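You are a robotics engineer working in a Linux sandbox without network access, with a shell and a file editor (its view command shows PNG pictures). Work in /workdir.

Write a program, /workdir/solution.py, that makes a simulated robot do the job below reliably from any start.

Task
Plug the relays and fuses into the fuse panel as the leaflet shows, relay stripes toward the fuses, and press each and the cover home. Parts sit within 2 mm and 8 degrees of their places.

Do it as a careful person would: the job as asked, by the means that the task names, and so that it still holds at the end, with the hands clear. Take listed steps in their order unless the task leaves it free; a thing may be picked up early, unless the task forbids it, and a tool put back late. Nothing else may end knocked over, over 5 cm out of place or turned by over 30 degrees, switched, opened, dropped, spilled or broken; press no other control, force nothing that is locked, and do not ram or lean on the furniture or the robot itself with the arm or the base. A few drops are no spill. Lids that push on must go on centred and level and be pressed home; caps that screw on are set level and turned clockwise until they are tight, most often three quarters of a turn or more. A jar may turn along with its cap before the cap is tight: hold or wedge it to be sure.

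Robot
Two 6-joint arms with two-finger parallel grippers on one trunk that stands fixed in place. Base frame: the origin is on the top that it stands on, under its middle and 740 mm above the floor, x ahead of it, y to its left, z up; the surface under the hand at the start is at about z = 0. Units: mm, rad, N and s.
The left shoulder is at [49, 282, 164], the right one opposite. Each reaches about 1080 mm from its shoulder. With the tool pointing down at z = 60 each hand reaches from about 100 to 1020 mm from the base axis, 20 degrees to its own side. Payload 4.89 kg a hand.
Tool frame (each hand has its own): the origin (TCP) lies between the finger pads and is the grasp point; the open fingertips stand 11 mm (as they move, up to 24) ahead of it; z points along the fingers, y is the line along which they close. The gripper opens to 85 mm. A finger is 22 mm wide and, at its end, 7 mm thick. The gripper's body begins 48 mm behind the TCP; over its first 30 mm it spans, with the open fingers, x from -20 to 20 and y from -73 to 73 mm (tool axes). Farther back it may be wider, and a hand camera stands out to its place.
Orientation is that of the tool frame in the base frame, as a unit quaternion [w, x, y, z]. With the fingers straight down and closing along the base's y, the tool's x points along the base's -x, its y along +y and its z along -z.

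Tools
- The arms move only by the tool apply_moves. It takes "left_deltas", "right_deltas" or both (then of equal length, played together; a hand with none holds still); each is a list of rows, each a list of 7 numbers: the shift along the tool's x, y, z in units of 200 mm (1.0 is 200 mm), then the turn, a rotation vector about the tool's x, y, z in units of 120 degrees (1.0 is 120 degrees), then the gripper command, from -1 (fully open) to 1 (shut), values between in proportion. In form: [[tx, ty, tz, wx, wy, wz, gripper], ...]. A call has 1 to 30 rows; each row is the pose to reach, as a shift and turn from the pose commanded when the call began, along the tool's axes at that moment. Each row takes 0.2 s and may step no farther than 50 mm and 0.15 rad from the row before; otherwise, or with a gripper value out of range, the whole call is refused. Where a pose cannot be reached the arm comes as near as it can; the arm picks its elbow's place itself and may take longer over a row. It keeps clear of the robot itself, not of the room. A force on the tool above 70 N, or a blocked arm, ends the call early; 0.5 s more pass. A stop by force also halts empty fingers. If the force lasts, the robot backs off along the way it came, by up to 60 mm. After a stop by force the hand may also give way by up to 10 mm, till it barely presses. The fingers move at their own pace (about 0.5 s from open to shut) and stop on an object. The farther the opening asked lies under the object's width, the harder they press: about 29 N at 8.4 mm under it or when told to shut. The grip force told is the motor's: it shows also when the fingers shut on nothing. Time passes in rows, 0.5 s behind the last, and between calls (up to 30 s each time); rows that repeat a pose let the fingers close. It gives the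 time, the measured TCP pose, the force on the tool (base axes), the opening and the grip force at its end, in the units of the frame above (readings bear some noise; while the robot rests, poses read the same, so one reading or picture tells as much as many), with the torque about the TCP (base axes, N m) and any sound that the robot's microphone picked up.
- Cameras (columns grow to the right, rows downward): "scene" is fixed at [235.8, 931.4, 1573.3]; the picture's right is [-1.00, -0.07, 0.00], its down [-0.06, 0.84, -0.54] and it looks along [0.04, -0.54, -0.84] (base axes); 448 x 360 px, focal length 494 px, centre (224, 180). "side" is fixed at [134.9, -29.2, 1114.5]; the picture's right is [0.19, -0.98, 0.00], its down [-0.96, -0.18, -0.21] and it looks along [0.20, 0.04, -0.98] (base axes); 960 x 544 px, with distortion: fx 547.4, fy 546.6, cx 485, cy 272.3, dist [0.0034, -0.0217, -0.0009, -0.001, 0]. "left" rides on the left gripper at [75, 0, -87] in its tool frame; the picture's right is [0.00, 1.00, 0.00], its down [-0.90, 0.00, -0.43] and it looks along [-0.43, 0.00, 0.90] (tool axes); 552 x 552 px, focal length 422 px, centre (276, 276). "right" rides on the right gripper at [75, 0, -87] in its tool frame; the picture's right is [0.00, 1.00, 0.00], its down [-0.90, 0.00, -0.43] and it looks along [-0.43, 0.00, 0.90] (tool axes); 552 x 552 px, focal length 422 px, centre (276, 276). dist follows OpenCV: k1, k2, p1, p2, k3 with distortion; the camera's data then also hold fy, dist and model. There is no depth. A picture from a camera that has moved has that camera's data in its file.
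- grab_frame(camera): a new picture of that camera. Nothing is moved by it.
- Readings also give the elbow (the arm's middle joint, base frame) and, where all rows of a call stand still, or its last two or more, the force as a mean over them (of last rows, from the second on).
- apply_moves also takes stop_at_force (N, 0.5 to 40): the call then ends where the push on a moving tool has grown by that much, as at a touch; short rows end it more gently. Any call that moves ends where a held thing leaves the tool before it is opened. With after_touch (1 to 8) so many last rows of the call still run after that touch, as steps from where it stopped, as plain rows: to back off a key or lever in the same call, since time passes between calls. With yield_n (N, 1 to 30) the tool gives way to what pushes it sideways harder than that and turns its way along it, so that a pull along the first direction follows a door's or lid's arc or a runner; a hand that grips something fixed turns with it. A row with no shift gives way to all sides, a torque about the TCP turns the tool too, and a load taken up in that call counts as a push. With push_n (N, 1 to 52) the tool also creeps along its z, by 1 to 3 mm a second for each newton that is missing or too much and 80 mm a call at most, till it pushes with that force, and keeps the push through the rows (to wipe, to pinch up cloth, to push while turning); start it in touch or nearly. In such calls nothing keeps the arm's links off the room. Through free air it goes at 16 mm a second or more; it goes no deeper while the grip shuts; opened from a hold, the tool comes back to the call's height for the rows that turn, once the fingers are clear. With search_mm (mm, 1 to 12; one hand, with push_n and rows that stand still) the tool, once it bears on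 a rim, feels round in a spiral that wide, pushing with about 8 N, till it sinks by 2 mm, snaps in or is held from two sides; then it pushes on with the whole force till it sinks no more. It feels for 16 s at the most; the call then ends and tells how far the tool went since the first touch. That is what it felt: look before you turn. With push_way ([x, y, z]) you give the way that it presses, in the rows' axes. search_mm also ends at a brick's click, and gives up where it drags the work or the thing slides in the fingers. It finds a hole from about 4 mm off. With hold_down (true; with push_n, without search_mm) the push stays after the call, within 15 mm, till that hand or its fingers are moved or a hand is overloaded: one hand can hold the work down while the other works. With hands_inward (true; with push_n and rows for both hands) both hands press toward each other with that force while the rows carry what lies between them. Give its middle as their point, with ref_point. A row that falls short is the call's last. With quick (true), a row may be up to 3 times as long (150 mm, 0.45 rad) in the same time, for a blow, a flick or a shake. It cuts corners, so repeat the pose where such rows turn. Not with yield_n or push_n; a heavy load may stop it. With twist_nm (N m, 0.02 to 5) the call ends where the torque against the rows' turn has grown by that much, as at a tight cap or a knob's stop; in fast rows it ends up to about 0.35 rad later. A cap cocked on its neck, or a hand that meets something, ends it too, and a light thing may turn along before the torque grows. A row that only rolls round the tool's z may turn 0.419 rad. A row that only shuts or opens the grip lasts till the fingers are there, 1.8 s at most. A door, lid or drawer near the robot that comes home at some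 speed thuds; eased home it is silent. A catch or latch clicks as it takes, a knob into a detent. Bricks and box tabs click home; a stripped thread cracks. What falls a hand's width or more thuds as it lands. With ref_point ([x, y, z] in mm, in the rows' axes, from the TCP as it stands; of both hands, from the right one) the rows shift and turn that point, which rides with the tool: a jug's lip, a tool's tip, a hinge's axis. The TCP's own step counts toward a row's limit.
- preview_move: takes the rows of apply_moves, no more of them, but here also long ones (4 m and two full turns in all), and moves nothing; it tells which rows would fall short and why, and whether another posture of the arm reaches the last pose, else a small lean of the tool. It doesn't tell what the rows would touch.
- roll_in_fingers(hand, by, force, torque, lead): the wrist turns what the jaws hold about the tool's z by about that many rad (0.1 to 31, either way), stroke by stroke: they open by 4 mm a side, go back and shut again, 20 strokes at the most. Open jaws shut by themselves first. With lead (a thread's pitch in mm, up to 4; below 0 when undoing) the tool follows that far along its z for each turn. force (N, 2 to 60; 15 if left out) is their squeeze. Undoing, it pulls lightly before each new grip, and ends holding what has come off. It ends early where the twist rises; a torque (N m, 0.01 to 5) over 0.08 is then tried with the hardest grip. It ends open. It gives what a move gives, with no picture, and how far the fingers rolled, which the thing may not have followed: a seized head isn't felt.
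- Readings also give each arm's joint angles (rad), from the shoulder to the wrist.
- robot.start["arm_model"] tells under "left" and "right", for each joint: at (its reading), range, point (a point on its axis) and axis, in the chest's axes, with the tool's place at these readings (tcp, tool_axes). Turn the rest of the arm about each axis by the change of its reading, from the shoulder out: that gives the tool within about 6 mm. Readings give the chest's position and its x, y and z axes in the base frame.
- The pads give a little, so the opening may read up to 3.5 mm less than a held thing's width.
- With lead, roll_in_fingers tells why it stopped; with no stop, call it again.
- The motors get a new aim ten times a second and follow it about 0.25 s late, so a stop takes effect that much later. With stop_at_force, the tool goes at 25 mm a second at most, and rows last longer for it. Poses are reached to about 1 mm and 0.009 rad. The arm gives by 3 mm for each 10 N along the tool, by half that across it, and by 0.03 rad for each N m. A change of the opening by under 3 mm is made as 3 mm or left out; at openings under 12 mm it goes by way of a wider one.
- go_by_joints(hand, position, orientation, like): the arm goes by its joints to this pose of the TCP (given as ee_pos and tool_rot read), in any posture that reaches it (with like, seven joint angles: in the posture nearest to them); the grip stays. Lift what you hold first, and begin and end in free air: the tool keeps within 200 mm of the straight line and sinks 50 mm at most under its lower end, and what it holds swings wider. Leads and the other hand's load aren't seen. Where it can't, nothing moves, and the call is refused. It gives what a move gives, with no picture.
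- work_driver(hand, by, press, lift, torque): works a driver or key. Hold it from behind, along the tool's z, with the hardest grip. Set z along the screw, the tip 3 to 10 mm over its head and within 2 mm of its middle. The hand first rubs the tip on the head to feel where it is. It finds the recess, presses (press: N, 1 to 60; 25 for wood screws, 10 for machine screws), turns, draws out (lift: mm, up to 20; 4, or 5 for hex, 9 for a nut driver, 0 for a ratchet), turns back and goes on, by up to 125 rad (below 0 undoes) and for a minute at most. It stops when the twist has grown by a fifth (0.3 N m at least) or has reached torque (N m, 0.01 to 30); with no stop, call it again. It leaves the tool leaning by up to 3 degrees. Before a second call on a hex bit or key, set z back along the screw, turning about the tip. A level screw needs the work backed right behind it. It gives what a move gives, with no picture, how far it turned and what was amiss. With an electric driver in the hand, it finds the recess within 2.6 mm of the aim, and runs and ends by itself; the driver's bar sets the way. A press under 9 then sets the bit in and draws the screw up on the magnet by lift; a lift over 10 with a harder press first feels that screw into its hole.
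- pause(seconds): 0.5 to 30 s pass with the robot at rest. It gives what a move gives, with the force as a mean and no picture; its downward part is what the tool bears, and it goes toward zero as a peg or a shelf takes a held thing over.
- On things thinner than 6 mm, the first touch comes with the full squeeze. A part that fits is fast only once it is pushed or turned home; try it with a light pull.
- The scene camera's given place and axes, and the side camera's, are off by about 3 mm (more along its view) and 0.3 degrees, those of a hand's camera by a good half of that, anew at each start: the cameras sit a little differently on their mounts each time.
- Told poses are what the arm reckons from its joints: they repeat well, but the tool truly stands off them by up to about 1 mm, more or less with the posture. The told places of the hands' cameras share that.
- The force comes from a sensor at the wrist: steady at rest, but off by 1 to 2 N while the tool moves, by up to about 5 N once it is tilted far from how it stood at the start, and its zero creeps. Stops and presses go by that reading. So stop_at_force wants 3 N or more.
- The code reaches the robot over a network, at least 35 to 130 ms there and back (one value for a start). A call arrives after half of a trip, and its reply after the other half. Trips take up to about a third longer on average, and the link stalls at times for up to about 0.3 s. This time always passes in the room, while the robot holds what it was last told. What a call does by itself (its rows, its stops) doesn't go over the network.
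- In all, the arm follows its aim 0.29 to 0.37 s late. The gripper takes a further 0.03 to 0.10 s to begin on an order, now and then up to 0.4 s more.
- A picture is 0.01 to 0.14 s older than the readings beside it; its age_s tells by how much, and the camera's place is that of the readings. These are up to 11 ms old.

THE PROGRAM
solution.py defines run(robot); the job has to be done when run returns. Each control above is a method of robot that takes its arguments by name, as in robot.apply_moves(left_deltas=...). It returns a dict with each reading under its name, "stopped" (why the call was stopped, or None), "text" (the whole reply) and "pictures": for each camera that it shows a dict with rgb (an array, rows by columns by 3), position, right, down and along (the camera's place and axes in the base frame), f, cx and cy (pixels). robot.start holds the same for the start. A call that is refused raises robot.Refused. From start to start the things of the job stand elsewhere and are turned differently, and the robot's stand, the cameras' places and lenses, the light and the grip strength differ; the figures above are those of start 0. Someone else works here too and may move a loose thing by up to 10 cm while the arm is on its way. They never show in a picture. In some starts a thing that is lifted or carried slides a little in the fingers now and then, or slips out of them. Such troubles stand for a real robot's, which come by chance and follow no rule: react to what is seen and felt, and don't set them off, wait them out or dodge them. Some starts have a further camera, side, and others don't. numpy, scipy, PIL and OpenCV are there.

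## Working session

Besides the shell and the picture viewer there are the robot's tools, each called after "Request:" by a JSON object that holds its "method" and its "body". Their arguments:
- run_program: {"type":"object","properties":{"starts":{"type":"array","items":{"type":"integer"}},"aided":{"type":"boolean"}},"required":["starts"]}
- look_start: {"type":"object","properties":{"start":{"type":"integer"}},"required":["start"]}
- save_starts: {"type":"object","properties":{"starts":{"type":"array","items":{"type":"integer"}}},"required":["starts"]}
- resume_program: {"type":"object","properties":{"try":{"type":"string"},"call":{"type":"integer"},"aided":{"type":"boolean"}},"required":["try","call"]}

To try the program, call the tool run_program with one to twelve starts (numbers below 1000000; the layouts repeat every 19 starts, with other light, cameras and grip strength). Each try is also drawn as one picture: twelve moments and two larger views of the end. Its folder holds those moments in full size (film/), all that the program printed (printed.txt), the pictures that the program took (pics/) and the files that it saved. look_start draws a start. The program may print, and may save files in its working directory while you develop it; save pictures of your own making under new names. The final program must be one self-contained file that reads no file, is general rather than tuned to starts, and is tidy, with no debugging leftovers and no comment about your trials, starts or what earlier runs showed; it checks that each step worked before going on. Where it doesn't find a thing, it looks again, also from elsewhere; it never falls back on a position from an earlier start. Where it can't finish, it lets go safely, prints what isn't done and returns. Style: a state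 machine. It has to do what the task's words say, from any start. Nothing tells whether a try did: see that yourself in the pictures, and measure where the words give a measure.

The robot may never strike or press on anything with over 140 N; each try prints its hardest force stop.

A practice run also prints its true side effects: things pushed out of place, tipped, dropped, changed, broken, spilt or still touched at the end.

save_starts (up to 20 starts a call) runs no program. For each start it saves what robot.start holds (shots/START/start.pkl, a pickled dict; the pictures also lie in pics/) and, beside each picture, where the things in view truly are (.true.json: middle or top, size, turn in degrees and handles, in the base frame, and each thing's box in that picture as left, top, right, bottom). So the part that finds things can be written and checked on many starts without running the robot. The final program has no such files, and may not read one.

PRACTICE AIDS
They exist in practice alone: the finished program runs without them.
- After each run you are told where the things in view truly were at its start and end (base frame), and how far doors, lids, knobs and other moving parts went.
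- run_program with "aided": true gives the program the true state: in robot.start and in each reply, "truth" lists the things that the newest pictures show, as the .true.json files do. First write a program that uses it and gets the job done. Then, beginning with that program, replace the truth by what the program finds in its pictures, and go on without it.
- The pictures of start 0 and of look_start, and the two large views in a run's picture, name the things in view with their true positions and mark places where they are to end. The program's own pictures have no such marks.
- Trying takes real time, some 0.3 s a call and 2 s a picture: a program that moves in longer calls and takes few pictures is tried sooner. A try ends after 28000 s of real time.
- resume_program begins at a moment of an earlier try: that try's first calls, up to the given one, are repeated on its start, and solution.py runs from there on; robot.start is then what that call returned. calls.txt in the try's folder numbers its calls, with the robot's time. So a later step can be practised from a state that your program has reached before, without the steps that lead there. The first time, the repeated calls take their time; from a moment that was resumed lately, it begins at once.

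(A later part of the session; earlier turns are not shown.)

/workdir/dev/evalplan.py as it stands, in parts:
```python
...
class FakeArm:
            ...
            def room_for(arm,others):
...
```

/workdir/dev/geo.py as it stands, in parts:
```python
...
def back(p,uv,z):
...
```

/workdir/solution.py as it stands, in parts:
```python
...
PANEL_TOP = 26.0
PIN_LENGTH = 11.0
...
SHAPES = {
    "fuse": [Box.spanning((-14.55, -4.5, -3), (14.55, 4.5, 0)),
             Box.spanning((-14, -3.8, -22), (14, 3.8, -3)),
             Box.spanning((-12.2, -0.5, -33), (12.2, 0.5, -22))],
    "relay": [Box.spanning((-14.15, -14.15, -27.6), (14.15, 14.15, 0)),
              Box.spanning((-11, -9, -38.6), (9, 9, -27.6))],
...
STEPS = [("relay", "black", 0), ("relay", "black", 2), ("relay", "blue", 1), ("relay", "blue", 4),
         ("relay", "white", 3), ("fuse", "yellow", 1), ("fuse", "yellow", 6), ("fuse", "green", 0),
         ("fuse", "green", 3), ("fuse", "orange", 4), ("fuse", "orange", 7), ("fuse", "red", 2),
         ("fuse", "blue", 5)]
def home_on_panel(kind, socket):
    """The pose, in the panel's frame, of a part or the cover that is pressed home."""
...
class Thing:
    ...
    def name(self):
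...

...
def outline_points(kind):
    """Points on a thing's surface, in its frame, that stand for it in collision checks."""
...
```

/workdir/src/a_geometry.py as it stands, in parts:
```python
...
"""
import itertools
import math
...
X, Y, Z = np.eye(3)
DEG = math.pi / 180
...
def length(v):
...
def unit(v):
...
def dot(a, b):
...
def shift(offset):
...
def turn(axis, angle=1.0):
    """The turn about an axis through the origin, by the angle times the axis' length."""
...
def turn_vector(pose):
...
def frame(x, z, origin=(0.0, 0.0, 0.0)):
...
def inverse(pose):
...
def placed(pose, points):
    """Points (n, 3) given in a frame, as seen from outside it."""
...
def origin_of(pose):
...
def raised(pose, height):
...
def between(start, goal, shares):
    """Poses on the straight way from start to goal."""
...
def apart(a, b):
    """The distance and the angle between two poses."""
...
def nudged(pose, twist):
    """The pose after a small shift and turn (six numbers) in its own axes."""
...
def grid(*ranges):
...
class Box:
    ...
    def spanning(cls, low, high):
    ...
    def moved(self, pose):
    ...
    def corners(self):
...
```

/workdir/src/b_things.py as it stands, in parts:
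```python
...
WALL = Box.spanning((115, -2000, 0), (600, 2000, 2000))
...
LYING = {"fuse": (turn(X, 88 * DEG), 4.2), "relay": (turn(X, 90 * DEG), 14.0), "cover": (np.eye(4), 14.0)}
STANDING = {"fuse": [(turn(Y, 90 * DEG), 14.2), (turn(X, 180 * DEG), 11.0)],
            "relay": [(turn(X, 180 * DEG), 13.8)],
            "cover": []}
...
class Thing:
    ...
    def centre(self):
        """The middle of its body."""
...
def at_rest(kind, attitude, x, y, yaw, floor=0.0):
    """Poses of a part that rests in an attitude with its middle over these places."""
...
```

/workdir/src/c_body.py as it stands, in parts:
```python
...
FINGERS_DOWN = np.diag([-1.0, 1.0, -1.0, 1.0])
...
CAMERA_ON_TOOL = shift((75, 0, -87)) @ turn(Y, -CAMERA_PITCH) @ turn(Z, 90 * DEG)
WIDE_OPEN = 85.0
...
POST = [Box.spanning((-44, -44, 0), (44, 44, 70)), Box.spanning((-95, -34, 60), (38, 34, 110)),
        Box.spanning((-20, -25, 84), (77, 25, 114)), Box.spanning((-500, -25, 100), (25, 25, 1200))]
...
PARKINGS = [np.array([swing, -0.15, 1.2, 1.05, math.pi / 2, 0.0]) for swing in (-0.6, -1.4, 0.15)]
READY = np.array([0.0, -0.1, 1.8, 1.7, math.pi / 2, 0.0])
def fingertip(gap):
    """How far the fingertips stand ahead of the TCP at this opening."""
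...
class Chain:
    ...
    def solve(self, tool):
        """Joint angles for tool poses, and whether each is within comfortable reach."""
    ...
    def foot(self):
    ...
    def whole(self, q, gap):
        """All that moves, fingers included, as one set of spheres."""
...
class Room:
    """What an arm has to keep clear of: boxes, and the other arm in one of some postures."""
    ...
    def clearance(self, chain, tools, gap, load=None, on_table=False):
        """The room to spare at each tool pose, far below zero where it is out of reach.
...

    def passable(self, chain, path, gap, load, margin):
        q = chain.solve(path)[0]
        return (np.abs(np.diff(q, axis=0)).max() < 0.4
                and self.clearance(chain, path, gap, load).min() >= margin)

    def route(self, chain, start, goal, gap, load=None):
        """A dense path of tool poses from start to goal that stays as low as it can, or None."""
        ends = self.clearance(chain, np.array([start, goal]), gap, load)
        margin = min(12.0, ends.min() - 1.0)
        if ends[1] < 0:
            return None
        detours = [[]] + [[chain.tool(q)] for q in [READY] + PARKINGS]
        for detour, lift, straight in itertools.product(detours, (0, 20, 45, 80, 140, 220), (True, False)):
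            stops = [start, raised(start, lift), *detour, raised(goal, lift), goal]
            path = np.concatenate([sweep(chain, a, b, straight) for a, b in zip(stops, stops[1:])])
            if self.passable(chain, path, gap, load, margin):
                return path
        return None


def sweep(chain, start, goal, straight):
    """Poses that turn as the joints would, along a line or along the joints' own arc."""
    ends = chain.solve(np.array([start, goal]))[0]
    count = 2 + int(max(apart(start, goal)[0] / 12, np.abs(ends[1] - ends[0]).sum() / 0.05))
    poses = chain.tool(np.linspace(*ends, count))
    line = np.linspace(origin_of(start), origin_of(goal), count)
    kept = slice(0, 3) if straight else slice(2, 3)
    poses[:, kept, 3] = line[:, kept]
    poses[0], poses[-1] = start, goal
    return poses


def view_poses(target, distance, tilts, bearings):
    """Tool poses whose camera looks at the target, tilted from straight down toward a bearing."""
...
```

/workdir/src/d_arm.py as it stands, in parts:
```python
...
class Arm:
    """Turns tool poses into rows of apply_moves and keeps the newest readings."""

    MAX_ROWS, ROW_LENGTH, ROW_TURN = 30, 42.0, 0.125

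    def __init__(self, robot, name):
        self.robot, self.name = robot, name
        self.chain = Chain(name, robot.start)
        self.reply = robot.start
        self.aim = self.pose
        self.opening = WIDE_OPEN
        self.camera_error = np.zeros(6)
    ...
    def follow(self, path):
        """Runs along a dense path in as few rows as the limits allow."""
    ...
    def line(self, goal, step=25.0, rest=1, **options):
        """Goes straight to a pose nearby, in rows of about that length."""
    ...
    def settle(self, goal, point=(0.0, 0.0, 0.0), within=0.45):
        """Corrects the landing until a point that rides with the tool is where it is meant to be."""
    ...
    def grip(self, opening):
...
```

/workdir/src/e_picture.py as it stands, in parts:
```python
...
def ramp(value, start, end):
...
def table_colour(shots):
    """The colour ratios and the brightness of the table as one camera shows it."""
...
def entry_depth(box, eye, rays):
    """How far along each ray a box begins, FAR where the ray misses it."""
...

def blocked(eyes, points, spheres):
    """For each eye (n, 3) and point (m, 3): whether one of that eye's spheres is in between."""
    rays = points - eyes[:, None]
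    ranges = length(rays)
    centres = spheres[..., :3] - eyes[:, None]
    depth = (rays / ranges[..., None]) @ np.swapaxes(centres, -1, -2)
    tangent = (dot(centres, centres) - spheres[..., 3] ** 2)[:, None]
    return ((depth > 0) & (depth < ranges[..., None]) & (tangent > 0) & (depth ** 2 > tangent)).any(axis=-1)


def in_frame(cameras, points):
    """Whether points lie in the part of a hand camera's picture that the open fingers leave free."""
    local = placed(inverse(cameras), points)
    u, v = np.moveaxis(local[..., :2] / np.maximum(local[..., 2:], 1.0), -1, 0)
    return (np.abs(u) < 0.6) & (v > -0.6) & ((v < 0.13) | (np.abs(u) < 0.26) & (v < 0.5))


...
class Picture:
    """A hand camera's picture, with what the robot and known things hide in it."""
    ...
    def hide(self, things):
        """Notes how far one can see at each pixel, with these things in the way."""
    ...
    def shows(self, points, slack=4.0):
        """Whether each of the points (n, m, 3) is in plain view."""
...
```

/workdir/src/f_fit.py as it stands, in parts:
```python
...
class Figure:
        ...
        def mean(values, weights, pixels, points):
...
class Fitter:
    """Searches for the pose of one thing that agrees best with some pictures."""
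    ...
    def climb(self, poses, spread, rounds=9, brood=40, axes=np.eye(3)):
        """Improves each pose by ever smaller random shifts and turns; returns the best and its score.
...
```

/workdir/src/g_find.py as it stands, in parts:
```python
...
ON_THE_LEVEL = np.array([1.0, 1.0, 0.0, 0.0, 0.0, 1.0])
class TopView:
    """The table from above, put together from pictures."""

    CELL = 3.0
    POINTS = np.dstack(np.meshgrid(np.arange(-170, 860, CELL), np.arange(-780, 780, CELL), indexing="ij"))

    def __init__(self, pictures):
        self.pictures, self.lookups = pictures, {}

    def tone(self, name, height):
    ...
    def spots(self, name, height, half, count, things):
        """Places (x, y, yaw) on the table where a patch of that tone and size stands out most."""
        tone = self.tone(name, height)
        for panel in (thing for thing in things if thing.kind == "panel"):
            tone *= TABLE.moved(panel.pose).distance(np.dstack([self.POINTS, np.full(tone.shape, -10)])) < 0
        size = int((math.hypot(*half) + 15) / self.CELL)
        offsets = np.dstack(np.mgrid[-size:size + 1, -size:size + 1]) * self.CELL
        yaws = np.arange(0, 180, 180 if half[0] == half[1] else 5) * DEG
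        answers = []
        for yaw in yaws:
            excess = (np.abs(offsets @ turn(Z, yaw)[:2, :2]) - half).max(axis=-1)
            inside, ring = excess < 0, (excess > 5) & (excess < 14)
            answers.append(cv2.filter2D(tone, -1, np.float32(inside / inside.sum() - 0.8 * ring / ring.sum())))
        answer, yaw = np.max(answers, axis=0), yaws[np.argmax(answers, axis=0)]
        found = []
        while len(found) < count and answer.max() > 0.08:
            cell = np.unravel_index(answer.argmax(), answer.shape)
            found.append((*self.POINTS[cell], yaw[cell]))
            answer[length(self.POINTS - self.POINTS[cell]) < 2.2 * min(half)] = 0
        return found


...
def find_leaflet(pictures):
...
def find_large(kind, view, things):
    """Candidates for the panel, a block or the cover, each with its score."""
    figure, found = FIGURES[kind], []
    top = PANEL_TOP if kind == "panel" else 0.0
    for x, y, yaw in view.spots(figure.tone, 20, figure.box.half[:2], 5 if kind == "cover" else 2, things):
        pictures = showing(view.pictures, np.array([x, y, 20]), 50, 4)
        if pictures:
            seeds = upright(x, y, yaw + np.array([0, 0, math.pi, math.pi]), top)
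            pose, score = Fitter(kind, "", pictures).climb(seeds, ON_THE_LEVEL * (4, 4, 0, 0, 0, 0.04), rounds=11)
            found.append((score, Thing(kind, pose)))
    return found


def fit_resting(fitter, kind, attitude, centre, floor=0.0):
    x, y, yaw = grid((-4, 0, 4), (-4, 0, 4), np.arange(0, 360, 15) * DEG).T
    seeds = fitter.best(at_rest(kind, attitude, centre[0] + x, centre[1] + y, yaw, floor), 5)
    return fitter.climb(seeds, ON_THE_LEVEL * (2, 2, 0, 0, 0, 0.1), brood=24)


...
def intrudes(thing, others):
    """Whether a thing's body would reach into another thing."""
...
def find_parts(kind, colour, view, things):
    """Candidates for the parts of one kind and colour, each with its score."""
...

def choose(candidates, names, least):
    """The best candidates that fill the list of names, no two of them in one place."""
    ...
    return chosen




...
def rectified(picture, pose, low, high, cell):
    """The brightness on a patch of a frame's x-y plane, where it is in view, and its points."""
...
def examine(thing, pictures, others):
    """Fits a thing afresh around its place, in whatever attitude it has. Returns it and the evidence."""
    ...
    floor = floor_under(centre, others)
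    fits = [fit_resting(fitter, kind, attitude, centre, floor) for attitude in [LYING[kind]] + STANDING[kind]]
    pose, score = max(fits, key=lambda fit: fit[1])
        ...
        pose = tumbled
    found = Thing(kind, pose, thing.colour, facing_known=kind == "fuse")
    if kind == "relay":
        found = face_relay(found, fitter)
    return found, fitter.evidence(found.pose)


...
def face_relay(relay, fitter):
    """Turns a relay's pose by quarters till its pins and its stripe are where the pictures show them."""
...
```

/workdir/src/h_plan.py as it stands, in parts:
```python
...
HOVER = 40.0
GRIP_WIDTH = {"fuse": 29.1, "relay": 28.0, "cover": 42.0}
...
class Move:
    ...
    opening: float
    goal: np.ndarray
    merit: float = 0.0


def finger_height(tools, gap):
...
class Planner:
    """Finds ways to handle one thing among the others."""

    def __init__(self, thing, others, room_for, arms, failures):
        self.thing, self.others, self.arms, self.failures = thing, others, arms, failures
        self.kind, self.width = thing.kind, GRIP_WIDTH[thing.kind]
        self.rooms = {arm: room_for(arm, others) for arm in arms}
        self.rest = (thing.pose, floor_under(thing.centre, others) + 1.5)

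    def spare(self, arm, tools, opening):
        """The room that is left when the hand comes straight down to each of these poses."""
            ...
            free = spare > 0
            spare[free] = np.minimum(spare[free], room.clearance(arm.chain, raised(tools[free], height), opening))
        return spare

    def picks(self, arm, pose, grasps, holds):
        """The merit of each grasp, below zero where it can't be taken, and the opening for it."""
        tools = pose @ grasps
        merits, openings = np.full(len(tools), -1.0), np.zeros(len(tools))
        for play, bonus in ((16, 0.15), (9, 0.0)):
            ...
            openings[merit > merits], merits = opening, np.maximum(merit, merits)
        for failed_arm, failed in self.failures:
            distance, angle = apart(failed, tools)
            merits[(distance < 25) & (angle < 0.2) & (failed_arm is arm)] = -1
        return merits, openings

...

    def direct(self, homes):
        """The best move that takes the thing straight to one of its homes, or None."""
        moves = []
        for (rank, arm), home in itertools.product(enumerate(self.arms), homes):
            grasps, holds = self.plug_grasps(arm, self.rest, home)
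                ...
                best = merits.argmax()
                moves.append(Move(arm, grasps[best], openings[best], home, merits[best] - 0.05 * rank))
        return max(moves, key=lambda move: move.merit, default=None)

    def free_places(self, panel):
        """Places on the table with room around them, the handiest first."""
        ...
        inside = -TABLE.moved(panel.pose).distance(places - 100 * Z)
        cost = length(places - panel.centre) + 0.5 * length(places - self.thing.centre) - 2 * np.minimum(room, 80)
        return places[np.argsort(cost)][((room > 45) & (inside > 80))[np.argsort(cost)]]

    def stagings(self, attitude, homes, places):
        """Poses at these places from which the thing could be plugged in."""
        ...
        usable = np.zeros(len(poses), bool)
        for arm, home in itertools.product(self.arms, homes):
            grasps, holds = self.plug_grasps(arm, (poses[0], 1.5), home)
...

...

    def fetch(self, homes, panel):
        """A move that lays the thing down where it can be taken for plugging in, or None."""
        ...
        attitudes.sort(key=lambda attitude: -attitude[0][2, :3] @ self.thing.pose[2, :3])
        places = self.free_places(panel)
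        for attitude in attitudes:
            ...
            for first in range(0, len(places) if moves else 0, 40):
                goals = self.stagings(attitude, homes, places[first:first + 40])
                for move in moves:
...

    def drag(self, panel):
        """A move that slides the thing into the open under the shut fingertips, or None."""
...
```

View /workdir/work/m.png

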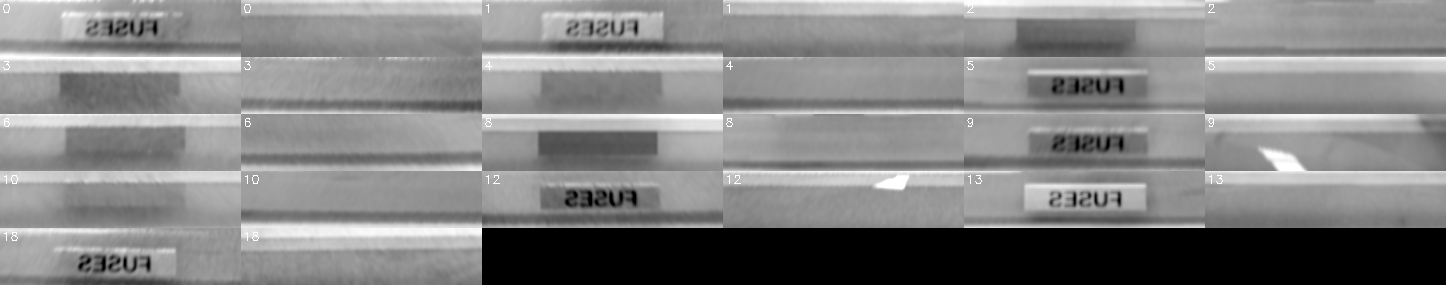

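```bash
cd /workdir; python3 - <<'E'
p='src/g_find.py'; s=open(p).read()
s=s.replace('''    found = Thing(kind, pose, thing.colour, facing_known=kind == "fuse")
    if kind == "relay":
        found = face_relay(found, fitter)
    return found, fitter.evidence(found.pose)
''','''    found = Thing(kind, pose, thing.colour, facing_known=True)
    if kind != "fuse":
        found = face_relay(found, fitter) if kind == "relay" else face_cover(found, pictures)
    return found, fitter.evidence(found.pose)


def refit(thing, pictures):
    """The pose of a thing that may have been pushed a little, and the evidence for it."""
    fitter = Fitter(thing.kind, thing.colour, pictures)
    spread = ON_THE_LEVEL * (2, 2, 0, 0, 0, 1.2 / fitter.figure.box.half.max())
    pose = fitter.climb(np.array([thing.pose] * 2), spread)[0]
    return pose, fitter.evidence(pose)


def face_cover(cover, pictures):
    """Turns the cover's pose so that its label, seen as print or as a dark patch, is at -x."""
    poses, signs = cover.pose @ turn(Z, [0, math.pi]), np.zeros(2)
    for (side, pose), picture in itertools.product(enumerate(poses), pictures):
        light, shown, _ = rectified(picture, pose @ frame(Z, -X, (-21, 0, 0)), (10, -50), (19, 50), 0.5)
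        if abs(unit(picture.eye - cover.centre) @ pose[:3, 0]) > 0.3 and shown.mean() > 0.9:
            levels = [np.median(light[:, first:first + 12]) for first in (20, 48, 140, 168)]
            busy = [np.median(np.abs(np.diff(light[:, a:b])).mean(axis=1)) for a, b in ((64, 136), (0, 32), (168, 200))]
            signs[side] += min(abs(levels[0] - levels[1]), abs(levels[2] - levels[3])) + 3 * max(busy[0] - max(busy[1:]), 0)
    return Thing("cover", poses[signs.argmax()], facing_known=bool(signs.max() > 0.02 + 2 * signs.min()))
''')
s=s.replace('''def fit_resting(fitter, kind, attitude, centre, floor=0.0):
    x, y, yaw = grid((-4, 0, 4), (-4, 0, 4), np.arange(0, 360, 15) * DEG).T
''','''def fit_resting(fitter, kind, attitude, centre, floor, reach=4):
    steps = range(-reach, reach + 1, 4)
    x, y, yaw = grid(steps, steps, np.arange(0, 360, 5 if kind == "cover" else 15) * DEG).T
''')
s=s.replace("fits = [fit_resting(fitter, kind, attitude, centre, floor) for attitude in [LYING[kind]] + STANDING[kind]]","fits = [fit_resting(fitter, kind, attitude, centre, floor, 8) for attitude in [LYING[kind]] + STANDING[kind]]")
s=s.replace('''    return fitter.climb(seeds, ON_THE_LEVEL * (2, 2, 0, 0, 0, 0.1), brood=24)''','''    return fitter.climb(seeds, ON_THE_LEVEL * (2, 2, 0, 0, 0, 0.04 if kind == "cover" else 0.1), brood=24)''')
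s=s.replace('''            found.append((score, Thing(kind, pose)))
    return found
''','''            if not intrudes(Thing(kind, pose), things):
                found.append((score, Thing(kind, pose)))
    return found
''')
s=s.replace('''def choose(''','''def find_loose(kind, colour, view, things):
    return find_large(kind, view, things) if kind == "cover" else find_parts(kind, colour, view, things)


def choose(''')
open(p,'w').write(s)

p='src/c_body.py'; s=open(p).read()
a=s.index('    def passable'); b=s.index('def sweep')
s=s[:a]+'''    def route(self, chain, start, goal, gap, load=None):
        """A dense path of tool poses from start to goal that stays as low as it can, or None."""
        ends = np.array([start, goal])
        spares = self.clearance(chain, ends, gap, load)
        if spares[1] < 0:
            return None
        detours = [[]] + [[chain.tool(q)] for q in [READY] + PARKINGS]
        for detour, lift, straight in itertools.product(detours, (0, 20, 45, 80, 140, 220), (True, False)):
            stops = [start, raised(start, lift), *detour, raised(goal, lift), goal]
            path = np.concatenate([sweep(chain, a, b, straight) for a, b in zip(stops, stops[1:])])
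            if np.abs(np.diff(chain.solve(path)[0], axis=0)).max() > 0.4:
                continue
            # The margin grows from what the ends leave to its full size.
            away = length((origin_of(path)[:, None] - origin_of(ends))[..., :2])
            margins = np.minimum((spares - 1 + 0.08 * away).min(axis=1), 12)
            if all((self.clearance(chain, path[::step], gap, load) >= margins[::step]).all() for step in (6, 1)):
                return path
        return None


'''+s[b:]
open(p,'w').write(s)

p='src/d_arm.py'; s=open(p).read()
s=s.replace("MAX_ROWS, ROW_LENGTH, ROW_TURN = 30, 42.0, 0.125","MAX_ROWS, ROW_LENGTH, ROW_TURN = 24, 42.0, 0.125")
open(p,'w').write(s)

p='src/h_plan.py'; s=open(p).read()
s=s.replace('''            spare[free] = np.minimum(spare[free], room.clearance(arm.chain, raised(tools[free], height), opening))
        return spare
''','''            spare[free] = np.minimum(spare[free], room.clearance(arm.chain, raised(tools[free], height), opening))
        for failed_arm, failed in self.failures:
            if failed_arm is arm and len(tools):
                distance, angle = apart(failed, tools)
                spare[(distance < 20) & (angle < 0.2)] = -1
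        return spare
''')
a=s.index("        for failed_arm, failed in self.failures:\n            distance"); b=s.index("        return merits, openings")
s=s[:a]+s[b:]
s=s.replace('''    goal: np.ndarray
    merit: float = 0.0
''','''    goal: np.ndarray
    merit: float = 0.0
    plugs_in: bool = False
''')
s=s.replace("home, merits[best] - 0.05 * rank))","home, merits[best] - 0.05 * rank, True))")
s=s.replace('''    def __init__(self, thing, others, room_for, arms, failures):
        self.thing, self.others, self.arms, self.failures = thing, others, arms, failures
        self.kind, self.width = thing.kind, GRIP_WIDTH[thing.kind]
        self.rooms = {arm: room_for(arm, others) for arm in arms}
''','''    def __init__(self, thing, others, homes, rooms, failures):
        self.thing, self.others, self.homes, self.rooms, self.failures = thing, others, homes, rooms, failures
        self.kind, self.width, self.arms = thing.kind, GRIP_WIDTH[thing.kind], list(rooms)
        self.panel = next(other for other in others if other.kind == "panel")
''')
s=s.replace("def direct(self, homes):","def direct(self):").replace("enumerate(self.arms), homes)","enumerate(self.arms), self.homes[:2 * self.thing.facing_known])")
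s=s.replace("def free_places(self, panel):","def free_places(self):").replace("def stagings(self, attitude, homes, places)","def stagings(self, attitude, places)").replace("itertools.product(self.arms, homes)","itertools.product(self.arms, self.homes)")
s=s.replace("def fetch(self, homes, panel):","def fetch(self):").replace("self.free_places(panel)","self.free_places()").replace("self.stagings(attitude, homes, places","self.stagings(attitude, places").replace("def drag(self, panel):","def drag(self):")
s=s.replace("(panel.pose)","(self.panel.pose)").replace("- panel.centre","- self.panel.centre")
open(p,'w').write(s)
E
cat > src/i_rig.py <<'E'
# --------------------------------------------------------------------------------------
# Both arms among the things on the table
# --------------------------------------------------------------------------------------

SELF_MARGINS = (55.0, 30.0, 12.0)
# What is kept clear of until the table has been seen, and the layer that no route enters.
UNKNOWN_TABLE = [Box.spanning((400, -350, 0), (900, 400, 275)), Box.spanning((-100, -700, 0), (900, 700, 50))]
UNKNOWN_WALL = Box.spanning((640, -2000, 0), (1200, 2000, 2000))
LOW_LAYER = Box.spanning((-2000, -2000, 0), (2000, 2000, 30))
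NEXT_TABLES = [Box.spanning((x, side * 1160 - 500, -PANEL_TOP), (600, side * 1160 + 500, top))
               for side in (-1, 1) for x, top in ((-600, 50), (170, 280))]


class Rig:
    """Moves the arms about without touching anything, and takes pictures."""

    def __init__(self, robot):
        self.robot = robot
        self.arms = [Arm(robot, "left"), Arm(robot, "right")]
        self.things, self.keep_out = [], list(UNKNOWN_TABLE)
        self.table_colours = {}

    def other(self, arm):
        return self.arms[1 - self.arms.index(arm)]

    def room(self, arm, margin, things=None, postures=PARKINGS):
        other = self.other(arm)
        boxes = [box for thing in (self.things if things is None else things) for box in thing.boxes()]
        return Room(self.keep_out + boxes,
                    [np.vstack([other.chain.foot(), other.chain.whole(q, WIDE_OPEN)]) for q in postures], margin)

    def route(self, arm, goal, posture, margin, load=None):
        room = self.room(arm, margin, postures=[posture])
        room.boxes.append(LOW_LAYER)
        return room.route(arm.chain, arm.aim, goal, max(arm.opening, arm.gap), load)

    def park(self, arm, parkings=PARKINGS):
        for margin, q in itertools.product(SELF_MARGINS, parkings):
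            path = self.route(arm, arm.chain.tool(q), self.other(arm).joints, margin)
            if path is not None:
                arm.opening = WIDE_OPEN if arm.gap > 60 else arm.opening
                return arm.follow(path)
        return False

    def go(self, arm, goal, load=None):
        """Brings the tool to a pose, with the other arm parked out of its way."""
        other = self.other(arm)
        self.arms = [arm, other]
        parkings = sorted(PARKINGS, key=lambda q: length(q - other.joints))
        for margin, q in itertools.product(SELF_MARGINS, parkings):
            path = self.route(arm, goal, q, margin, load)
            if path is not None and (length(q - other.joints) < 0.1 or self.park(other, [q])):
                return arm.follow(path)
        return False

    def shoot(self, arm):
        """A shot of a hand's camera, and where the robot was when it was taken."""
        other = self.other(arm)
        spheres = np.vstack([arm.chain.foot(), other.chain.foot(), other.chain.whole(other.joints, other.gap),
                             *arm.chain.spheres(arm.joints, arm.gap)[:2]])
        return self.robot.grab_frame(camera=arm.name)["pictures"][arm.name], arm.gap, spheres

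    def picture(self, arm, hidden_by, exposure=None):
        shot, gap, spheres = exposure or self.shoot(arm)
        picture = Picture(shot, self.table_colours[arm.name], arm.camera_error, gap, spheres)
        picture.hide(hidden_by)
        return picture

    def sight(self, arm, tools, points, things):
        """For each tool pose, which of the points its camera would see."""
        cameras = tools @ CAMERA_ON_TOOL
        own = np.concatenate(arm.chain.spheres(arm.chain.solve(tools)[0], WIDE_OPEN)[:3], axis=-2)
        fixed = np.vstack([arm.chain.foot(), self.other(arm).chain.foot()])
        seen = in_frame(cameras, points)
        for row, eye, spheres in zip(seen, origin_of(cameras), own):
            row &= ~blocked(eye, points, np.vstack([spheres, fixed]))
            for box in POST + [box for thing in things for box in thing.boxes()]:
                row &= entry_depth(box, eye, points - eye) > 1
        return seen

    def open_views(self, arm, tools, margin):
        room = self.room(arm, margin)
        room.boxes.append(LOW_LAYER)
        return tools[room.clearance(arm.chain, tools, WIDE_OPEN) > 8]

    def look(self, target, direction, distance, hidden_by, earlier=(), arms=None):
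        """A picture of a point from about that direction and distance, unlike the earlier ones; or None."""
        tools = np.concatenate([view_poses(target, distance + more, np.array([8, 24, 40, 54]) * DEG,
                                           np.arange(0, 360, 20) * DEG) for more in (0, 70)])
        near = [thing for thing in hidden_by if min(box.distance(target) for box in thing.boxes()) < 150]
        points = target + grid((-12, 0, 12), (-12, 0, 12), [4])
        offers = []
        for margin, (rank, arm) in itertools.product(SELF_MARGINS[:2], enumerate(arms or self.arms)):
            views = self.open_views(arm, tools, margin)
            if len(views):
                rays = origin_of(views @ CAMERA_ON_TOOL) - target
                travel = np.abs(arm.chain.solve(views)[0] - arm.joints).max(axis=-1)
                merits = (3 * unit(rays) @ direction + 3 * self.sight(arm, views, points, near).mean(axis=-1)
                          - 0.08 * travel - length(rays) / 300 - 0.1 * rank + margin / 100)
                for picture in earlier:
                    merits -= 1.5 * ramp(unit(rays) @ unit(picture.eye - target), 0.88, 0.97)
                offers += [(merits[index], arm, views[index]) for index in np.argsort(-merits)[:3]]
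        for _, arm, view in sorted(offers, key=lambda offer: -offer[0])[:4]:
            arm.opening = WIDE_OPEN
            if self.go(arm, view):
                return self.picture(arm, hidden_by)
        return None

    def scan(self, hidden_by):
        """Pictures that cover the table, each time from other places."""
        cells = grid(np.arange(-60, 720, 40), np.arange(-620, 661, 40), [10])
        worth = np.where((np.abs(cells[:, 1]) < 480) & (cells[:, 0] < 600), 1, 0.35)
        seen, exposures = np.zeros(len(cells)), []
        for arm in list(self.arms):
            arm.opening = WIDE_OPEN
            targets = grid((80, 230, 380, 530), arm.chain.side * np.array([0, 160, 320, 480]), [0])
            targets[:, :2] += RANDOM.uniform(-30, 30, 2)
            bearings = (np.arange(8) + RANDOM.uniform()) * 45 * DEG
            views = np.concatenate([view_poses(target, 430, [0, 22 * DEG], bearings) for target in targets])
            views = self.open_views(arm, views, SELF_MARGINS[0])
            sights = self.sight(arm, views, cells, []) & (arm.chain.side * cells[:, 1] > -60)
            for _ in range(7):
                gains = sights @ (worth * 0.35 ** seen)
                best = np.argmax(gains / (3 + np.abs(arm.chain.solve(views)[0] - arm.joints).max(axis=-1)))
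                if self.go(arm, views[best]):
                    exposures.append((arm, self.shoot(arm)))
                    seen += sights[best]
                sights[best] = False
        for arm in self.arms:
            if arm.name not in self.table_colours:
                self.table_colours[arm.name] = table_colour([shot for by, (shot, _, _) in exposures if by is arm])
        return [self.picture(arm, hidden_by, exposure) for arm, exposure in exposures]


E
cat > src/j_job.py <<'E'
# --------------------------------------------------------------------------------------
# The job
# --------------------------------------------------------------------------------------

LEAST_EVIDENCE = {"fuse": 0.6, "relay": 0.5, "cover": 0.5}
# Where the pins are tried, relative to the socket, when they don't go in at first.
PECKS = [(0, 0), (0, 1.4), (0, -1.4), (1.4, 0), (-1.4, 0), (0, 2.8), (0, -2.8), (1.4, 1.8), (-1.4, -1.8),
         (-1.4, 1.8), (1.4, -1.8), (0, 4.2), (0, -4.2)]
MOST_SURVEYS, MOST_TRIES = 12, 16


class State(enum.Enum):
    START = enum.auto()
    FIND_PANEL = enum.auto()
    MEASURE_PANEL = enum.auto()
    SURVEY = enum.auto()
    LOCATE = enum.auto()
    PLAN = enum.auto()
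    APPROACH = enum.auto()
    DRAG = enum.auto()
    PICK = enum.auto()
    CARRY = enum.auto()
    SET_DOWN = enum.auto()
    PLUG_IN = enum.auto()
    PRESS = enum.auto()
    FINISH = enum.auto()
    DONE = enum.auto()


class Job:
    """The state machine: each state is the method of its name, which returns the next state."""

    def __init__(self, robot):
        self.rig = Rig(robot)
        self.steps = STEPS + [("cover", "", 0)]
        self.fixed, self.panels = [], {}
        self.pictures, self.phantoms, self.failures = [], [], []
        self.part = self.move = None
        self.surveys = self.tries = 0

    def run(self):
        state = State.START
        while state is not State.DONE:
            state = getattr(self, state.name.lower())()

    # What is known

    @property
    def others(self):
        return [thing for thing in self.rig.things if thing is not self.part]

    def home(self, arm):
        """Where the step's part belongs, as this arm reckons its own poses."""
        kind, _, socket = self.steps[0]
        return self.panels[arm] @ home_on_panel(kind, socket)

    def holding(self):
        return -5 < self.move.arm.gap - GRIP_WIDTH[self.part.kind] < 2.5

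    def take_stock(self, pictures):
        """Finds the blocks and all that is still loose."""
        things = list(self.fixed)
        blocks = ["relay block", "fuse block"]
        for picture in pictures:
            picture.hide(things)
        view = TopView(pictures)
        things += choose([found for kind in blocks for found in find_large(kind, view, things)], blocks, 0.45)
        for picture in pictures:
            picture.hide(things)
        view = TopView(pictures)
        candidates = [(score - 0.1 * sum(length(thing.centre - place) < 15 for place in self.phantoms), thing)
                      for kind, colour in sorted({step[:2] for step in self.steps})
                      for score, thing in find_loose(kind, colour, view, things)]
        self.rig.things = things + choose(candidates, [f"{colour} {kind}".strip() for kind, colour, _ in self.steps], 0.3)
        self.part = None

    # States

    def start(self):
        """Lifts both hands well above the table and draws them back."""
        for arm in self.rig.arms:
            arm.line(raised(arm.aim, max(390 - arm.aim[2, 3], 10)))
        for arm in self.rig.arms:
            self.rig.park(arm)
        self.rig.keep_out.append(UNKNOWN_WALL)
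        return State.FIND_PANEL

    def find_panel(self):
        self.surveys += 1
        if self.surveys > MOST_SURVEYS:
            return State.FINISH
        pictures = self.rig.scan([])
        leaflet = find_leaflet(pictures)
        for picture in pictures:
            picture.hide([leaflet])
        panels = choose(find_large("panel", TopView(pictures), [leaflet]), ["panel"], 0.5)
        if not panels:
            return State.FIND_PANEL
        self.fixed = [panels[0], leaflet]
        self.rig.keep_out = [WALL.moved(leaflet.pose)] + [box.moved(panels[0].pose) for box in NEXT_TABLES]
        self.take_stock(pictures)
        return State.MEASURE_PANEL

    def measure_panel(self):
        """Each hand sights the slots from several sides, which also tells how its camera sits."""
        panel = self.fixed[0]
        for arm in list(self.rig.arms):
            pictures = []
            for y, lean in ((0, (-0.2, 0)), (-60, (0, 0.45)), (0, (0.45, 0)), (60, (0, -0.45))):
                target = placed(panel.pose, y * Y[None])[0]
                picture = self.rig.look(target, unit(np.r_[lean, 1]), 230, [], pictures, [arm])
                pictures += [picture] if picture else []
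            measured = measure_panel(pictures, panel.pose)
            if measured is None:
                return State.FIND_PANEL
            self.panels[arm], arm.camera_error = measured
        panel.pose = between(*self.panels.values(), 0.5)
        return State.LOCATE

    def survey(self):
        self.surveys += 1
        if self.surveys > MOST_SURVEYS:
            return State.FINISH
        self.take_stock(self.rig.scan(self.fixed))
        return State.LOCATE

    def locate(self):
        """Looks closely at a part for the present step, and at what lies around it."""
        self.tries += 1
        if self.tries > MOST_TRIES:
            return State.FINISH
        kind, colour, _ = self.steps[0]
        if self.part is None:
            loose = [thing for thing in self.rig.things
                     if (thing.kind, thing.colour) == (kind, colour) and thing not in self.fixed]
            if not loose:
                return State.SURVEY
            self.part = loose[0]
        part, others = self.part, self.others
        found, evidence, self.pictures = part, 0.0, []
        for number in range(4):
            side = {"relay": found.pose[:3, 2], "fuse": 0.6 * found.pose[:3, 2], "cover": -X}[kind]
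            picture = self.rig.look(found.centre, unit(1.1 * Z + side * (number > 0)), 260 if kind == "cover" else 180,
                                    others, self.pictures)
            if picture is None:
                break
            self.pictures.append(picture)
            found, evidence = examine(found, self.pictures, others)
            if evidence < LEAST_EVIDENCE[kind] - 0.2 or number and found.facing_known:
                break
        if evidence < LEAST_EVIDENCE[kind] or intrudes(found, self.fixed):
            return self.search_nearby()
        part.pose, part.facing_known = found.pose, found.facing_known
        self.refit_neighbours()
        return State.PLAN

    def search_nearby(self):
        """Looks for the missing part in the newest pictures; failing that, all over the table."""
        part, others = self.part, self.others
        self.phantoms.append(part.centre)
        candidates = find_loose(part.kind, part.colour, TopView(self.pictures), others) if self.pictures else []
        found = choose([(score, thing) for score, thing in candidates if length(thing.centre - part.centre) > 8],
                       [part.name], LEAST_EVIDENCE[part.kind])
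        if not found:
            return State.SURVEY
        part.pose = found[0].pose
        return State.LOCATE

    def refit_neighbours(self):
        for thing in self.others:
            if thing not in self.fixed and min(box.distance(self.part.centre) for box in thing.boxes()) < 70:
                for picture in self.pictures:
                    picture.hide([other for other in self.rig.things if other is not thing])
                pose, evidence = refit(thing, self.pictures)
                if evidence > 0.55:
                    thing.pose = pose

    def plan(self):
        """Chooses between taking the part straight home, laying it down elsewhere first, and dragging it free."""
        home = self.home(self.rig.arms[0])
        homes = [home, home @ turn(Z, math.pi)][:2 if self.part.kind == "fuse" else 1]
        wide, fair, tight = SELF_MARGINS
        ways = [(Planner.direct, wide), (Planner.fetch, wide), (Planner.direct, fair), (Planner.fetch, fair),
                (Planner.drag, wide), (Planner.drag, fair),
                (Planner.direct, tight), (Planner.fetch, tight), (Planner.drag, tight)]
        for way, margin in ways:
            rooms = {arm: self.rig.room(arm, margin, self.others) for arm in self.rig.arms}
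            self.move = way(Planner(self.part, self.others, homes, rooms, self.failures))
            if self.move:
                if self.move.plugs_in:
                    self.move.goal = self.home(self.move.arm) @ inverse(home) @ self.move.goal
                return State.APPROACH
        self.failures = []
        return State.SURVEY

    def give_up_pose(self, tool):
        self.failures.append((self.move.arm, tool))
        self.tries += 1

    def approach(self):
        """Brings the hand over the part and checks that it is still there."""
        arm, part = self.move.arm, self.part
        if self.tries > MOST_TRIES:
            return State.FINISH
        if not self.rig.go(arm, raised(part.pose @ self.move.grasp, HOVER)):
            self.give_up_pose(part.pose @ self.move.grasp)
            return State.PLAN
        picture = self.rig.picture(arm, self.others)
        if picture.shows(part.boxes()[0].corners()[None], 45).mean() > 0.4:
            pose, evidence = refit(part, [picture])
            if evidence < LEAST_EVIDENCE[part.kind] - 0.12 or apart(pose, part.pose)[0] > 5:
                return State.LOCATE
            part.pose = between(part.pose, pose, 0.5)
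        arm.grip(self.move.opening)
        return State.PICK if self.move.opening else State.DRAG

    def drag(self):
        """Presses lightly on the part's top with shut fingers and slides it."""
        arm, tool = self.move.arm, self.part.pose @ self.move.grasp
        slide = origin_of(self.move.goal) - origin_of(self.part.pose)
        arm.line(raised(tool, 10), stop_at_force=5)
        touched = not arm.line(raised(tool, -6), step=1.5, stop_at_force=3.5)
        if touched and apart(tool, arm.pose)[0] < 8:
            start = arm.pose
            arm.line(shift(slide) @ start, step=4, push_n=5, push_way=(-start[2, :3]).tolist())
            self.part.pose = shift(0.9 * (origin_of(arm.pose) - origin_of(start)) * (1, 1, 0)) @ self.part.pose
        else:
            self.give_up_pose(tool)
        arm.line(raised(arm.pose, HOVER + 5))
        return State.LOCATE

    def pick(self):
        move, arm = self.move, self.move.arm
        tool = self.part.pose @ move.grasp
        arm.line(raised(tool, HOVER - 5))
        arm.line(tool, step=5, rest=2, stop_at_force=6)
        if apart(tool, arm.pose)[0] < 3.5:
            if arm.reply["stopped"]:
                arm.line(raised(arm.pose, 2))
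            # The jaws centre and square the part; what is off within their plane stays.
            off = inverse(tool) @ arm.pose
            move.grasp = nudged(move.grasp, np.r_[origin_of(off), turn_vector(off)] * (1, 0, 1, 0, 1, 0))
            arm.grip(0.0)
            if self.holding():
                arm.line(raised(arm.aim, HOVER), step=14)
                self.rig.things = self.others
                return State.CARRY
            arm.grip(move.opening)
        self.give_up_pose(tool)
        arm.line(raised(arm.pose, HOVER + 5))
        return State.LOCATE

    def carry(self):
        move, arm = self.move, self.move.arm
        load = placed(inverse(move.grasp), outline_points(self.part.kind))
        arrived = self.holding() and self.rig.go(arm, raised(move.goal @ move.grasp, HOVER), load)
        if not self.holding():
            return self.dropped()
        if not arrived:
            return self.take_back()
        self.check_grasp()
        return State.PLUG_IN if move.plugs_in else State.SET_DOWN

    def check_grasp(self):
        """Looks whether the part has slid in the fingers."""
        self.rig.picture(self.move.arm, [])

    def dropped(self):
        """Notes that the part has left the fingers and lies somewhere below them."""
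        arm = self.move.arm
        self.part.pose = at_rest(self.part.kind, LYING[self.part.kind], *origin_of(arm.pose)[:2], 0.0)
        self.rig.things = self.others + [self.part]
        arm.line(raised(arm.pose, HOVER))
        return State.SURVEY

    def take_back(self):
        """Turns the move into one that lays the part down where it was taken."""
        move = self.move
        if move.goal is self.part.pose:
            return State.FINISH
        self.give_up_pose(move.goal @ move.grasp)
        move.goal, move.plugs_in = self.part.pose, False
        return State.CARRY

    def let_go(self, pose):
        arm = self.move.arm
        arm.grip(GRIP_WIDTH[self.part.kind] + 9)
        self.part.pose = pose
        self.rig.things = self.others + [self.part]
        arm.line(raised(arm.pose, HOVER), step=14)

    def set_down(self):
        move, arm = self.move, self.move.arm
        tool = move.goal @ move.grasp
        if arm.line(raised(tool, 8), step=8, stop_at_force=6):
            arm.line(raised(tool, -4), step=1.5, stop_at_force=4)
        if not self.holding():
            return self.dropped()
        if arm.pose[2, 3] - tool[2, 3] > 7 and move.goal is not self.part.pose:
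            arm.line(raised(tool, HOVER + 10))
            return self.take_back()
        self.let_go(move.goal)
        return State.LOCATE

    def plug_in(self):
        """Lowers the pins into the socket, feeling around for it if they stand on the panel."""
        move, arm, kind = self.move, self.move.arm, self.part.kind
        entry, enough = (9.0, 4.0) if kind == "cover" else (PIN_LENGTH, 6.0)
        tips = placed(inverse(move.grasp), np.array([[0, 0, -home_on_panel(kind, 0)[2, 3] - entry]]))[0]

        def height():
            return (arm.pose @ inverse(move.grasp))[2, 3] - move.goal[2, 3]

        for peck in PECKS:
            tool = shift((*peck, 0)) @ move.goal @ move.grasp
            if peck != PECKS[0]:
                arm.line(raised(arm.pose, entry + 4 - height()))
            arm.line(raised(tool, entry + 3), step=8, stop_at_force=6)
            arm.settle(raised(tool, entry + 3), tips)
            for _ in range(3):
                arm.line(raised(arm.aim, -height() - 0.5), step=1.5, stop_at_force=8)
                if not enough < height() < entry - 2:
                    break
            if not self.holding():
                return self.dropped()
            if height() <= enough:
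                self.let_go(raised(move.goal, max(height(), 0)))
                return State.PRESS
        arm.line(raised(arm.pose, HOVER))
        return self.take_back()

    def press(self):
        """Presses the part home with shut fingers, and checks its height and its place."""
        arm, part, home = self.move.arm, self.part, self.move.goal
        top = raised(home, SHAPES[part.kind][0].corners()[:, 2].max() + fingertip(0))
        tools = top @ turn(Z, np.arange(4) * 90 * DEG) @ FINGERS_DOWN
        tools = tools[np.argsort(np.abs(arm.chain.solve(tools)[0] - arm.joints).max(axis=-1))]
        tool = next((tool for tool in tools if self.rig.go(arm, raised(tool, HOVER))), None)
        if tool is None:
            return State.FINISH
        arm.grip(0.0)
        arm.line(raised(tool, 12))
        for force in (28, 40):
            arm.line(raised(tool, -16), step=2, stop_at_force=force)
            height = arm.pose[2, 3] - tool[2, 3]
            if height < 1.3:
                break
            arm.line(raised(arm.pose, 4))
        arm.opening = WIDE_OPEN
        arm.opening = 0.0
        arm.line(raised(tool, HOVER + 20))
        arm.grip(WIDE_OPEN)
        part.pose = home
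        pose, evidence = refit(part, [self.rig.picture(arm, self.others)])
        if not -3 < height < 1.3:
            return State.LOCATE
        self.fixed.append(part)
        self.steps, self.part, self.failures, self.tries = self.steps[1:], None, [], 0
        return State.LOCATE if self.steps else State.FINISH

    def finish(self):
        """Clears the hands away and tells what isn't done."""
        for arm in self.rig.arms:
            self.rig.park(arm)
        missing = [f"{colour} {kind}".strip() for kind, colour, _ in self.steps]
        print("Not done: " + ", ".join(missing) if missing else "All parts and the cover are pressed home.")
        return State.DONE


def run(robot):
    Job(robot).run()
E
sed -i 's/^import itertools$/import enum\nimport itertools/' src/a_geometry.py
cat > dev/trace.py <<'E'


# ---- development tracing
import pickle, time, traceback
np.set_printoptions(precision=1,suppress=True,linewidth=200)
LOG=[]; SHOTS=[]; T0=time.time(); CUR={'state':'','calls':0,'truth':None}
def log(*a): LOG.append(' '.join(str(x) for x in a))
class Spy:
    def __init__(s,r): s.r=r; s.start=r.start; s.Refused=r.Refused
    def apply_moves(s,**k):
        r=s.r.apply_moves(**k); CUR['calls']+=1; CUR['time']=r['time']; h='left' if 'left_deltas' in k else 'right'
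        heard=[l for l in r['text'].splitlines() if l.startswith('heard') or 'short' in l]
        if r['stopped'] or heard or CUR['state'] in('PLUG_IN','PRESS','DRAG','SET_DOWN'):
            log('      #%d'%CUR['calls'],h[0],np.array(r[h+'_ee_pos']),'F',np.array(r[h+'_force']),'gap',r[h+'_finger_gap'],{a:b for a,b in k.items() if 'deltas' not in a and a!='push_way'} or '',str(r['stopped'])[:70] if r['stopped'] else '',*[x[:150] for x in heard])
        return r
    def grab_frame(s,camera):
        r=s.r.grab_frame(camera=camera); CUR['calls']+=1; CUR['truth']=r.get('truth'); return r
    def __getattr__(s,n): return getattr(s.r,n)
def wrap(cls,name,after):
    f=getattr(cls,name) if cls else globals()[name]
    def g(*a,**k):
        r=f(*a,**k); after(r,*a,**k); return r
    setattr(cls,name,g) if cls else globals().__setitem__(name,g)
def _shot(r,rig,arm):
    p=dict(r[0]); p['jpg']=cv2.imencode('.png',p.pop('rgb'))[1]; j=CUR['job']
    SHOTS.append(dict(state=CUR['state'],call=CUR['calls'],pic=p,gap=r[1],spheres=r[2],cam=arm.name,err=arm.camera_error,pose=arm.pose,truth=CUR['truth'],colour=rig.table_colours.get(arm.name),
        things=[(t.kind,t.pose,t.colour) for t in j.others],part=j.part and (j.part.kind,j.part.pose,j.part.colour),grasp=j.move and j.move.grasp,goal=j.move and j.move.goal))
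wrap(Rig,'shoot',_shot)
wrap(Rig,'go',lambda r,rig,arm,goal,load=None: r or log('    go FAILED',arm.name,origin_of(goal),'at',origin_of(arm.pose)))
wrap(None,'examine',lambda r,t,p,o: log('    examine pic',len(SHOTS)-1,r[0].centre,'z',(10*r[0].pose[:3,2]).round(),'ev %.2f'%r[1],r[0].facing_known))
wrap(None,'refit',lambda r,t,p: t is CUR['job'].part and log('    refit pic',len(SHOTS)-1,origin_of(r[0])-origin_of(t.pose),'%.1fdeg'%(apart(r[0],t.pose)[1]/DEG),'ev %.2f'%r[1]))
wrap(Job,'take_stock',lambda r,j,p: log('    stock',len(j.rig.things),[(t.name,*map(int,t.centre[:2])) for t in j.rig.things if t not in j.fixed] if j.surveys>1 else ''))
def run(robot):
    job=Job(Spy(robot)); CUR['job']=job; state=State.START; seq=''
    try:
        while state is not State.DONE:
            CUR['state']=state.name
            if state is State.APPROACH:
                m=job.move; log('    move',m.arm.name,'plug' if m.plugs_in else 'fetch' if m.opening else 'drag','lean %.0f'%(np.arccos(min(1,-(job.part.pose@m.grasp)[2,2]))/DEG),'open',m.opening,'merit %.2f'%m.merit,'to',origin_of(m.goal))
            log(state.name,len(STEPS)+1-len(job.steps),job.steps[0][:2] if job.steps and state is State.LOCATE else '','#%d t%.0f r%.0f'%(CUR['calls'],CUR.get('time',0),time.time()-T0))
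            seq+={'SURVEY':'S','LOCATE':'l','DRAG':'D','SET_DOWN':'F','PLUG_IN':'i','PRESS':'p ','FIND_PANEL':'S '}.get(state.name,'')
            if len(STEPS)+1-len(job.steps)>=STOP_AFTER: break
            state=getattr(job,state.name.lower())()
    except Exception:
        log(traceback.format_exc()); print(traceback.format_exc()[-600:])
    print(seq,'t%.0f r%.0f'%(CUR.get('time',0),time.time()-T0))
    open('log.txt','w').write('\n'.join(LOG)+'\n'); pickle.dump(SHOTS,open('shots.pkl','wb'))
STOP_AFTER=99
E
python3 - <<'E'
p='/workdir/src/e_picture.py'; s=open(p).read()
a=s.index('def blocked'); b=s.index('def in_frame')
s=s[:a]+'''def blocked(eye, points, spheres):
    """Whether one of the spheres lies between the eye and each point."""
    rays, centres = points - eye, spheres[:, :3] - eye
    depth = unit(rays) @ centres.T
    tangent = dot(centres, centres) - spheres[:, 3] ** 2
    return ((depth > 0) & (depth < length(rays)[:, None]) & (tangent > 0) & (depth ** 2 > tangent)).any(axis=-1)


'''+s[b:]
open(p,'w').write(s)
E
./build.sh dev/trace.py; wc -l solution.py
```

```text
1882 solution.py
```

Request:
{"method": "run_program", "body": {"starts": [0], "aided": true}}

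```text
start 0: the program ran to its end; ended at 859 s after 374 calls; force stops 0; side effects: none; picture: runs/013_start0/film.png
truly, at the start (base frame, mm): black relay middle [465.0, 181.0, 14.0], turned -152.0 degrees; blue relay middle [427.0, 326.0, 14.0], turned 172.0 degrees; black relay middle [245.0, -14.0, 14.0], turned -23.0 degrees; white relay middle [342.0, 341.0, 14.0], turned -77.0 degrees; blue relay middle [450.0, -43.0, 14.0], turned -96.0 degrees; green fuse middle [578.0, -408.0, 4.0], turned 40.0 degrees; yellow fuse middle [463.0, -305.0, 4.0], turned 83.0 degrees; red fuse middle [490.0, -213.0, 4.0], turned 171.0 degrees; green fuse middle [228.0, -402.0, 4.0], turned 140.0 degrees; orange fuse middle [276.0, -193.0, 4.0], turned 7.0 degrees; blue fuse middle [286.0, -268.0, 4.0], turned -105.0 degrees; yellow fuse middle [467.0, -435.0, 4.0], turned -102.0 degrees; orange fuse middle [234.0, -111.0, 4.0], turned -159.0 degrees; fuse cover middle [514.0, -44.0, 14.0], turned -90.0 degrees; leaflet middle [665.0, -2.0, 133.0], turned -89.0 degrees; relay block middle [344.0, 224.0, 11.0], turned -91.0 degrees
truly, at the end (base frame, mm): black relay middle [404.0, 36.0, 34.0], turned -90.0 degrees; blue relay middle [404.0, -12.0, 34.0], turned -90.0 degrees; black relay middle [404.0, -60.0, 34.0], turned -90.0 degrees; white relay middle [342.0, 341.0, 14.0], turned -77.0 degrees; blue relay middle [459.0, -64.0, 14.0], turned -95.0 degrees; green fuse middle [578.0, -408.0, 4.0], turned 40.0 degrees; yellow fuse middle [463.0, -305.0, 4.0], turned 83.0 degrees; red fuse middle [490.0, -213.0, 4.0], turned 171.0 degrees; green fuse middle [228.0, -402.0, 4.0], turned 140.0 degrees; orange fuse middle [276.0, -193.0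, 4.0], turned 7.0 degrees; blue fuse middle [286.0, -268.0, 4.0], turned -105.0 degrees; yellow fuse middle [467.0, -435.0, 4.0], turned -102.0 degrees; orange fuse middle [234.0, -111.0, 4.0], turned -159.0 degrees; fuse cover middle [514.0, -44.0, 14.0], turned -90.0 degrees
Not done: blue relay, white relay, yellow fuse, yellow fuse, green fuse, green fuse, orange fuse, orange fuse, red fuse, blue fuse, cover
S lip lip lFlip lDlDlDlDlDlDlDlDlDlDlDlDlDlDlDlDl t859 r425
```

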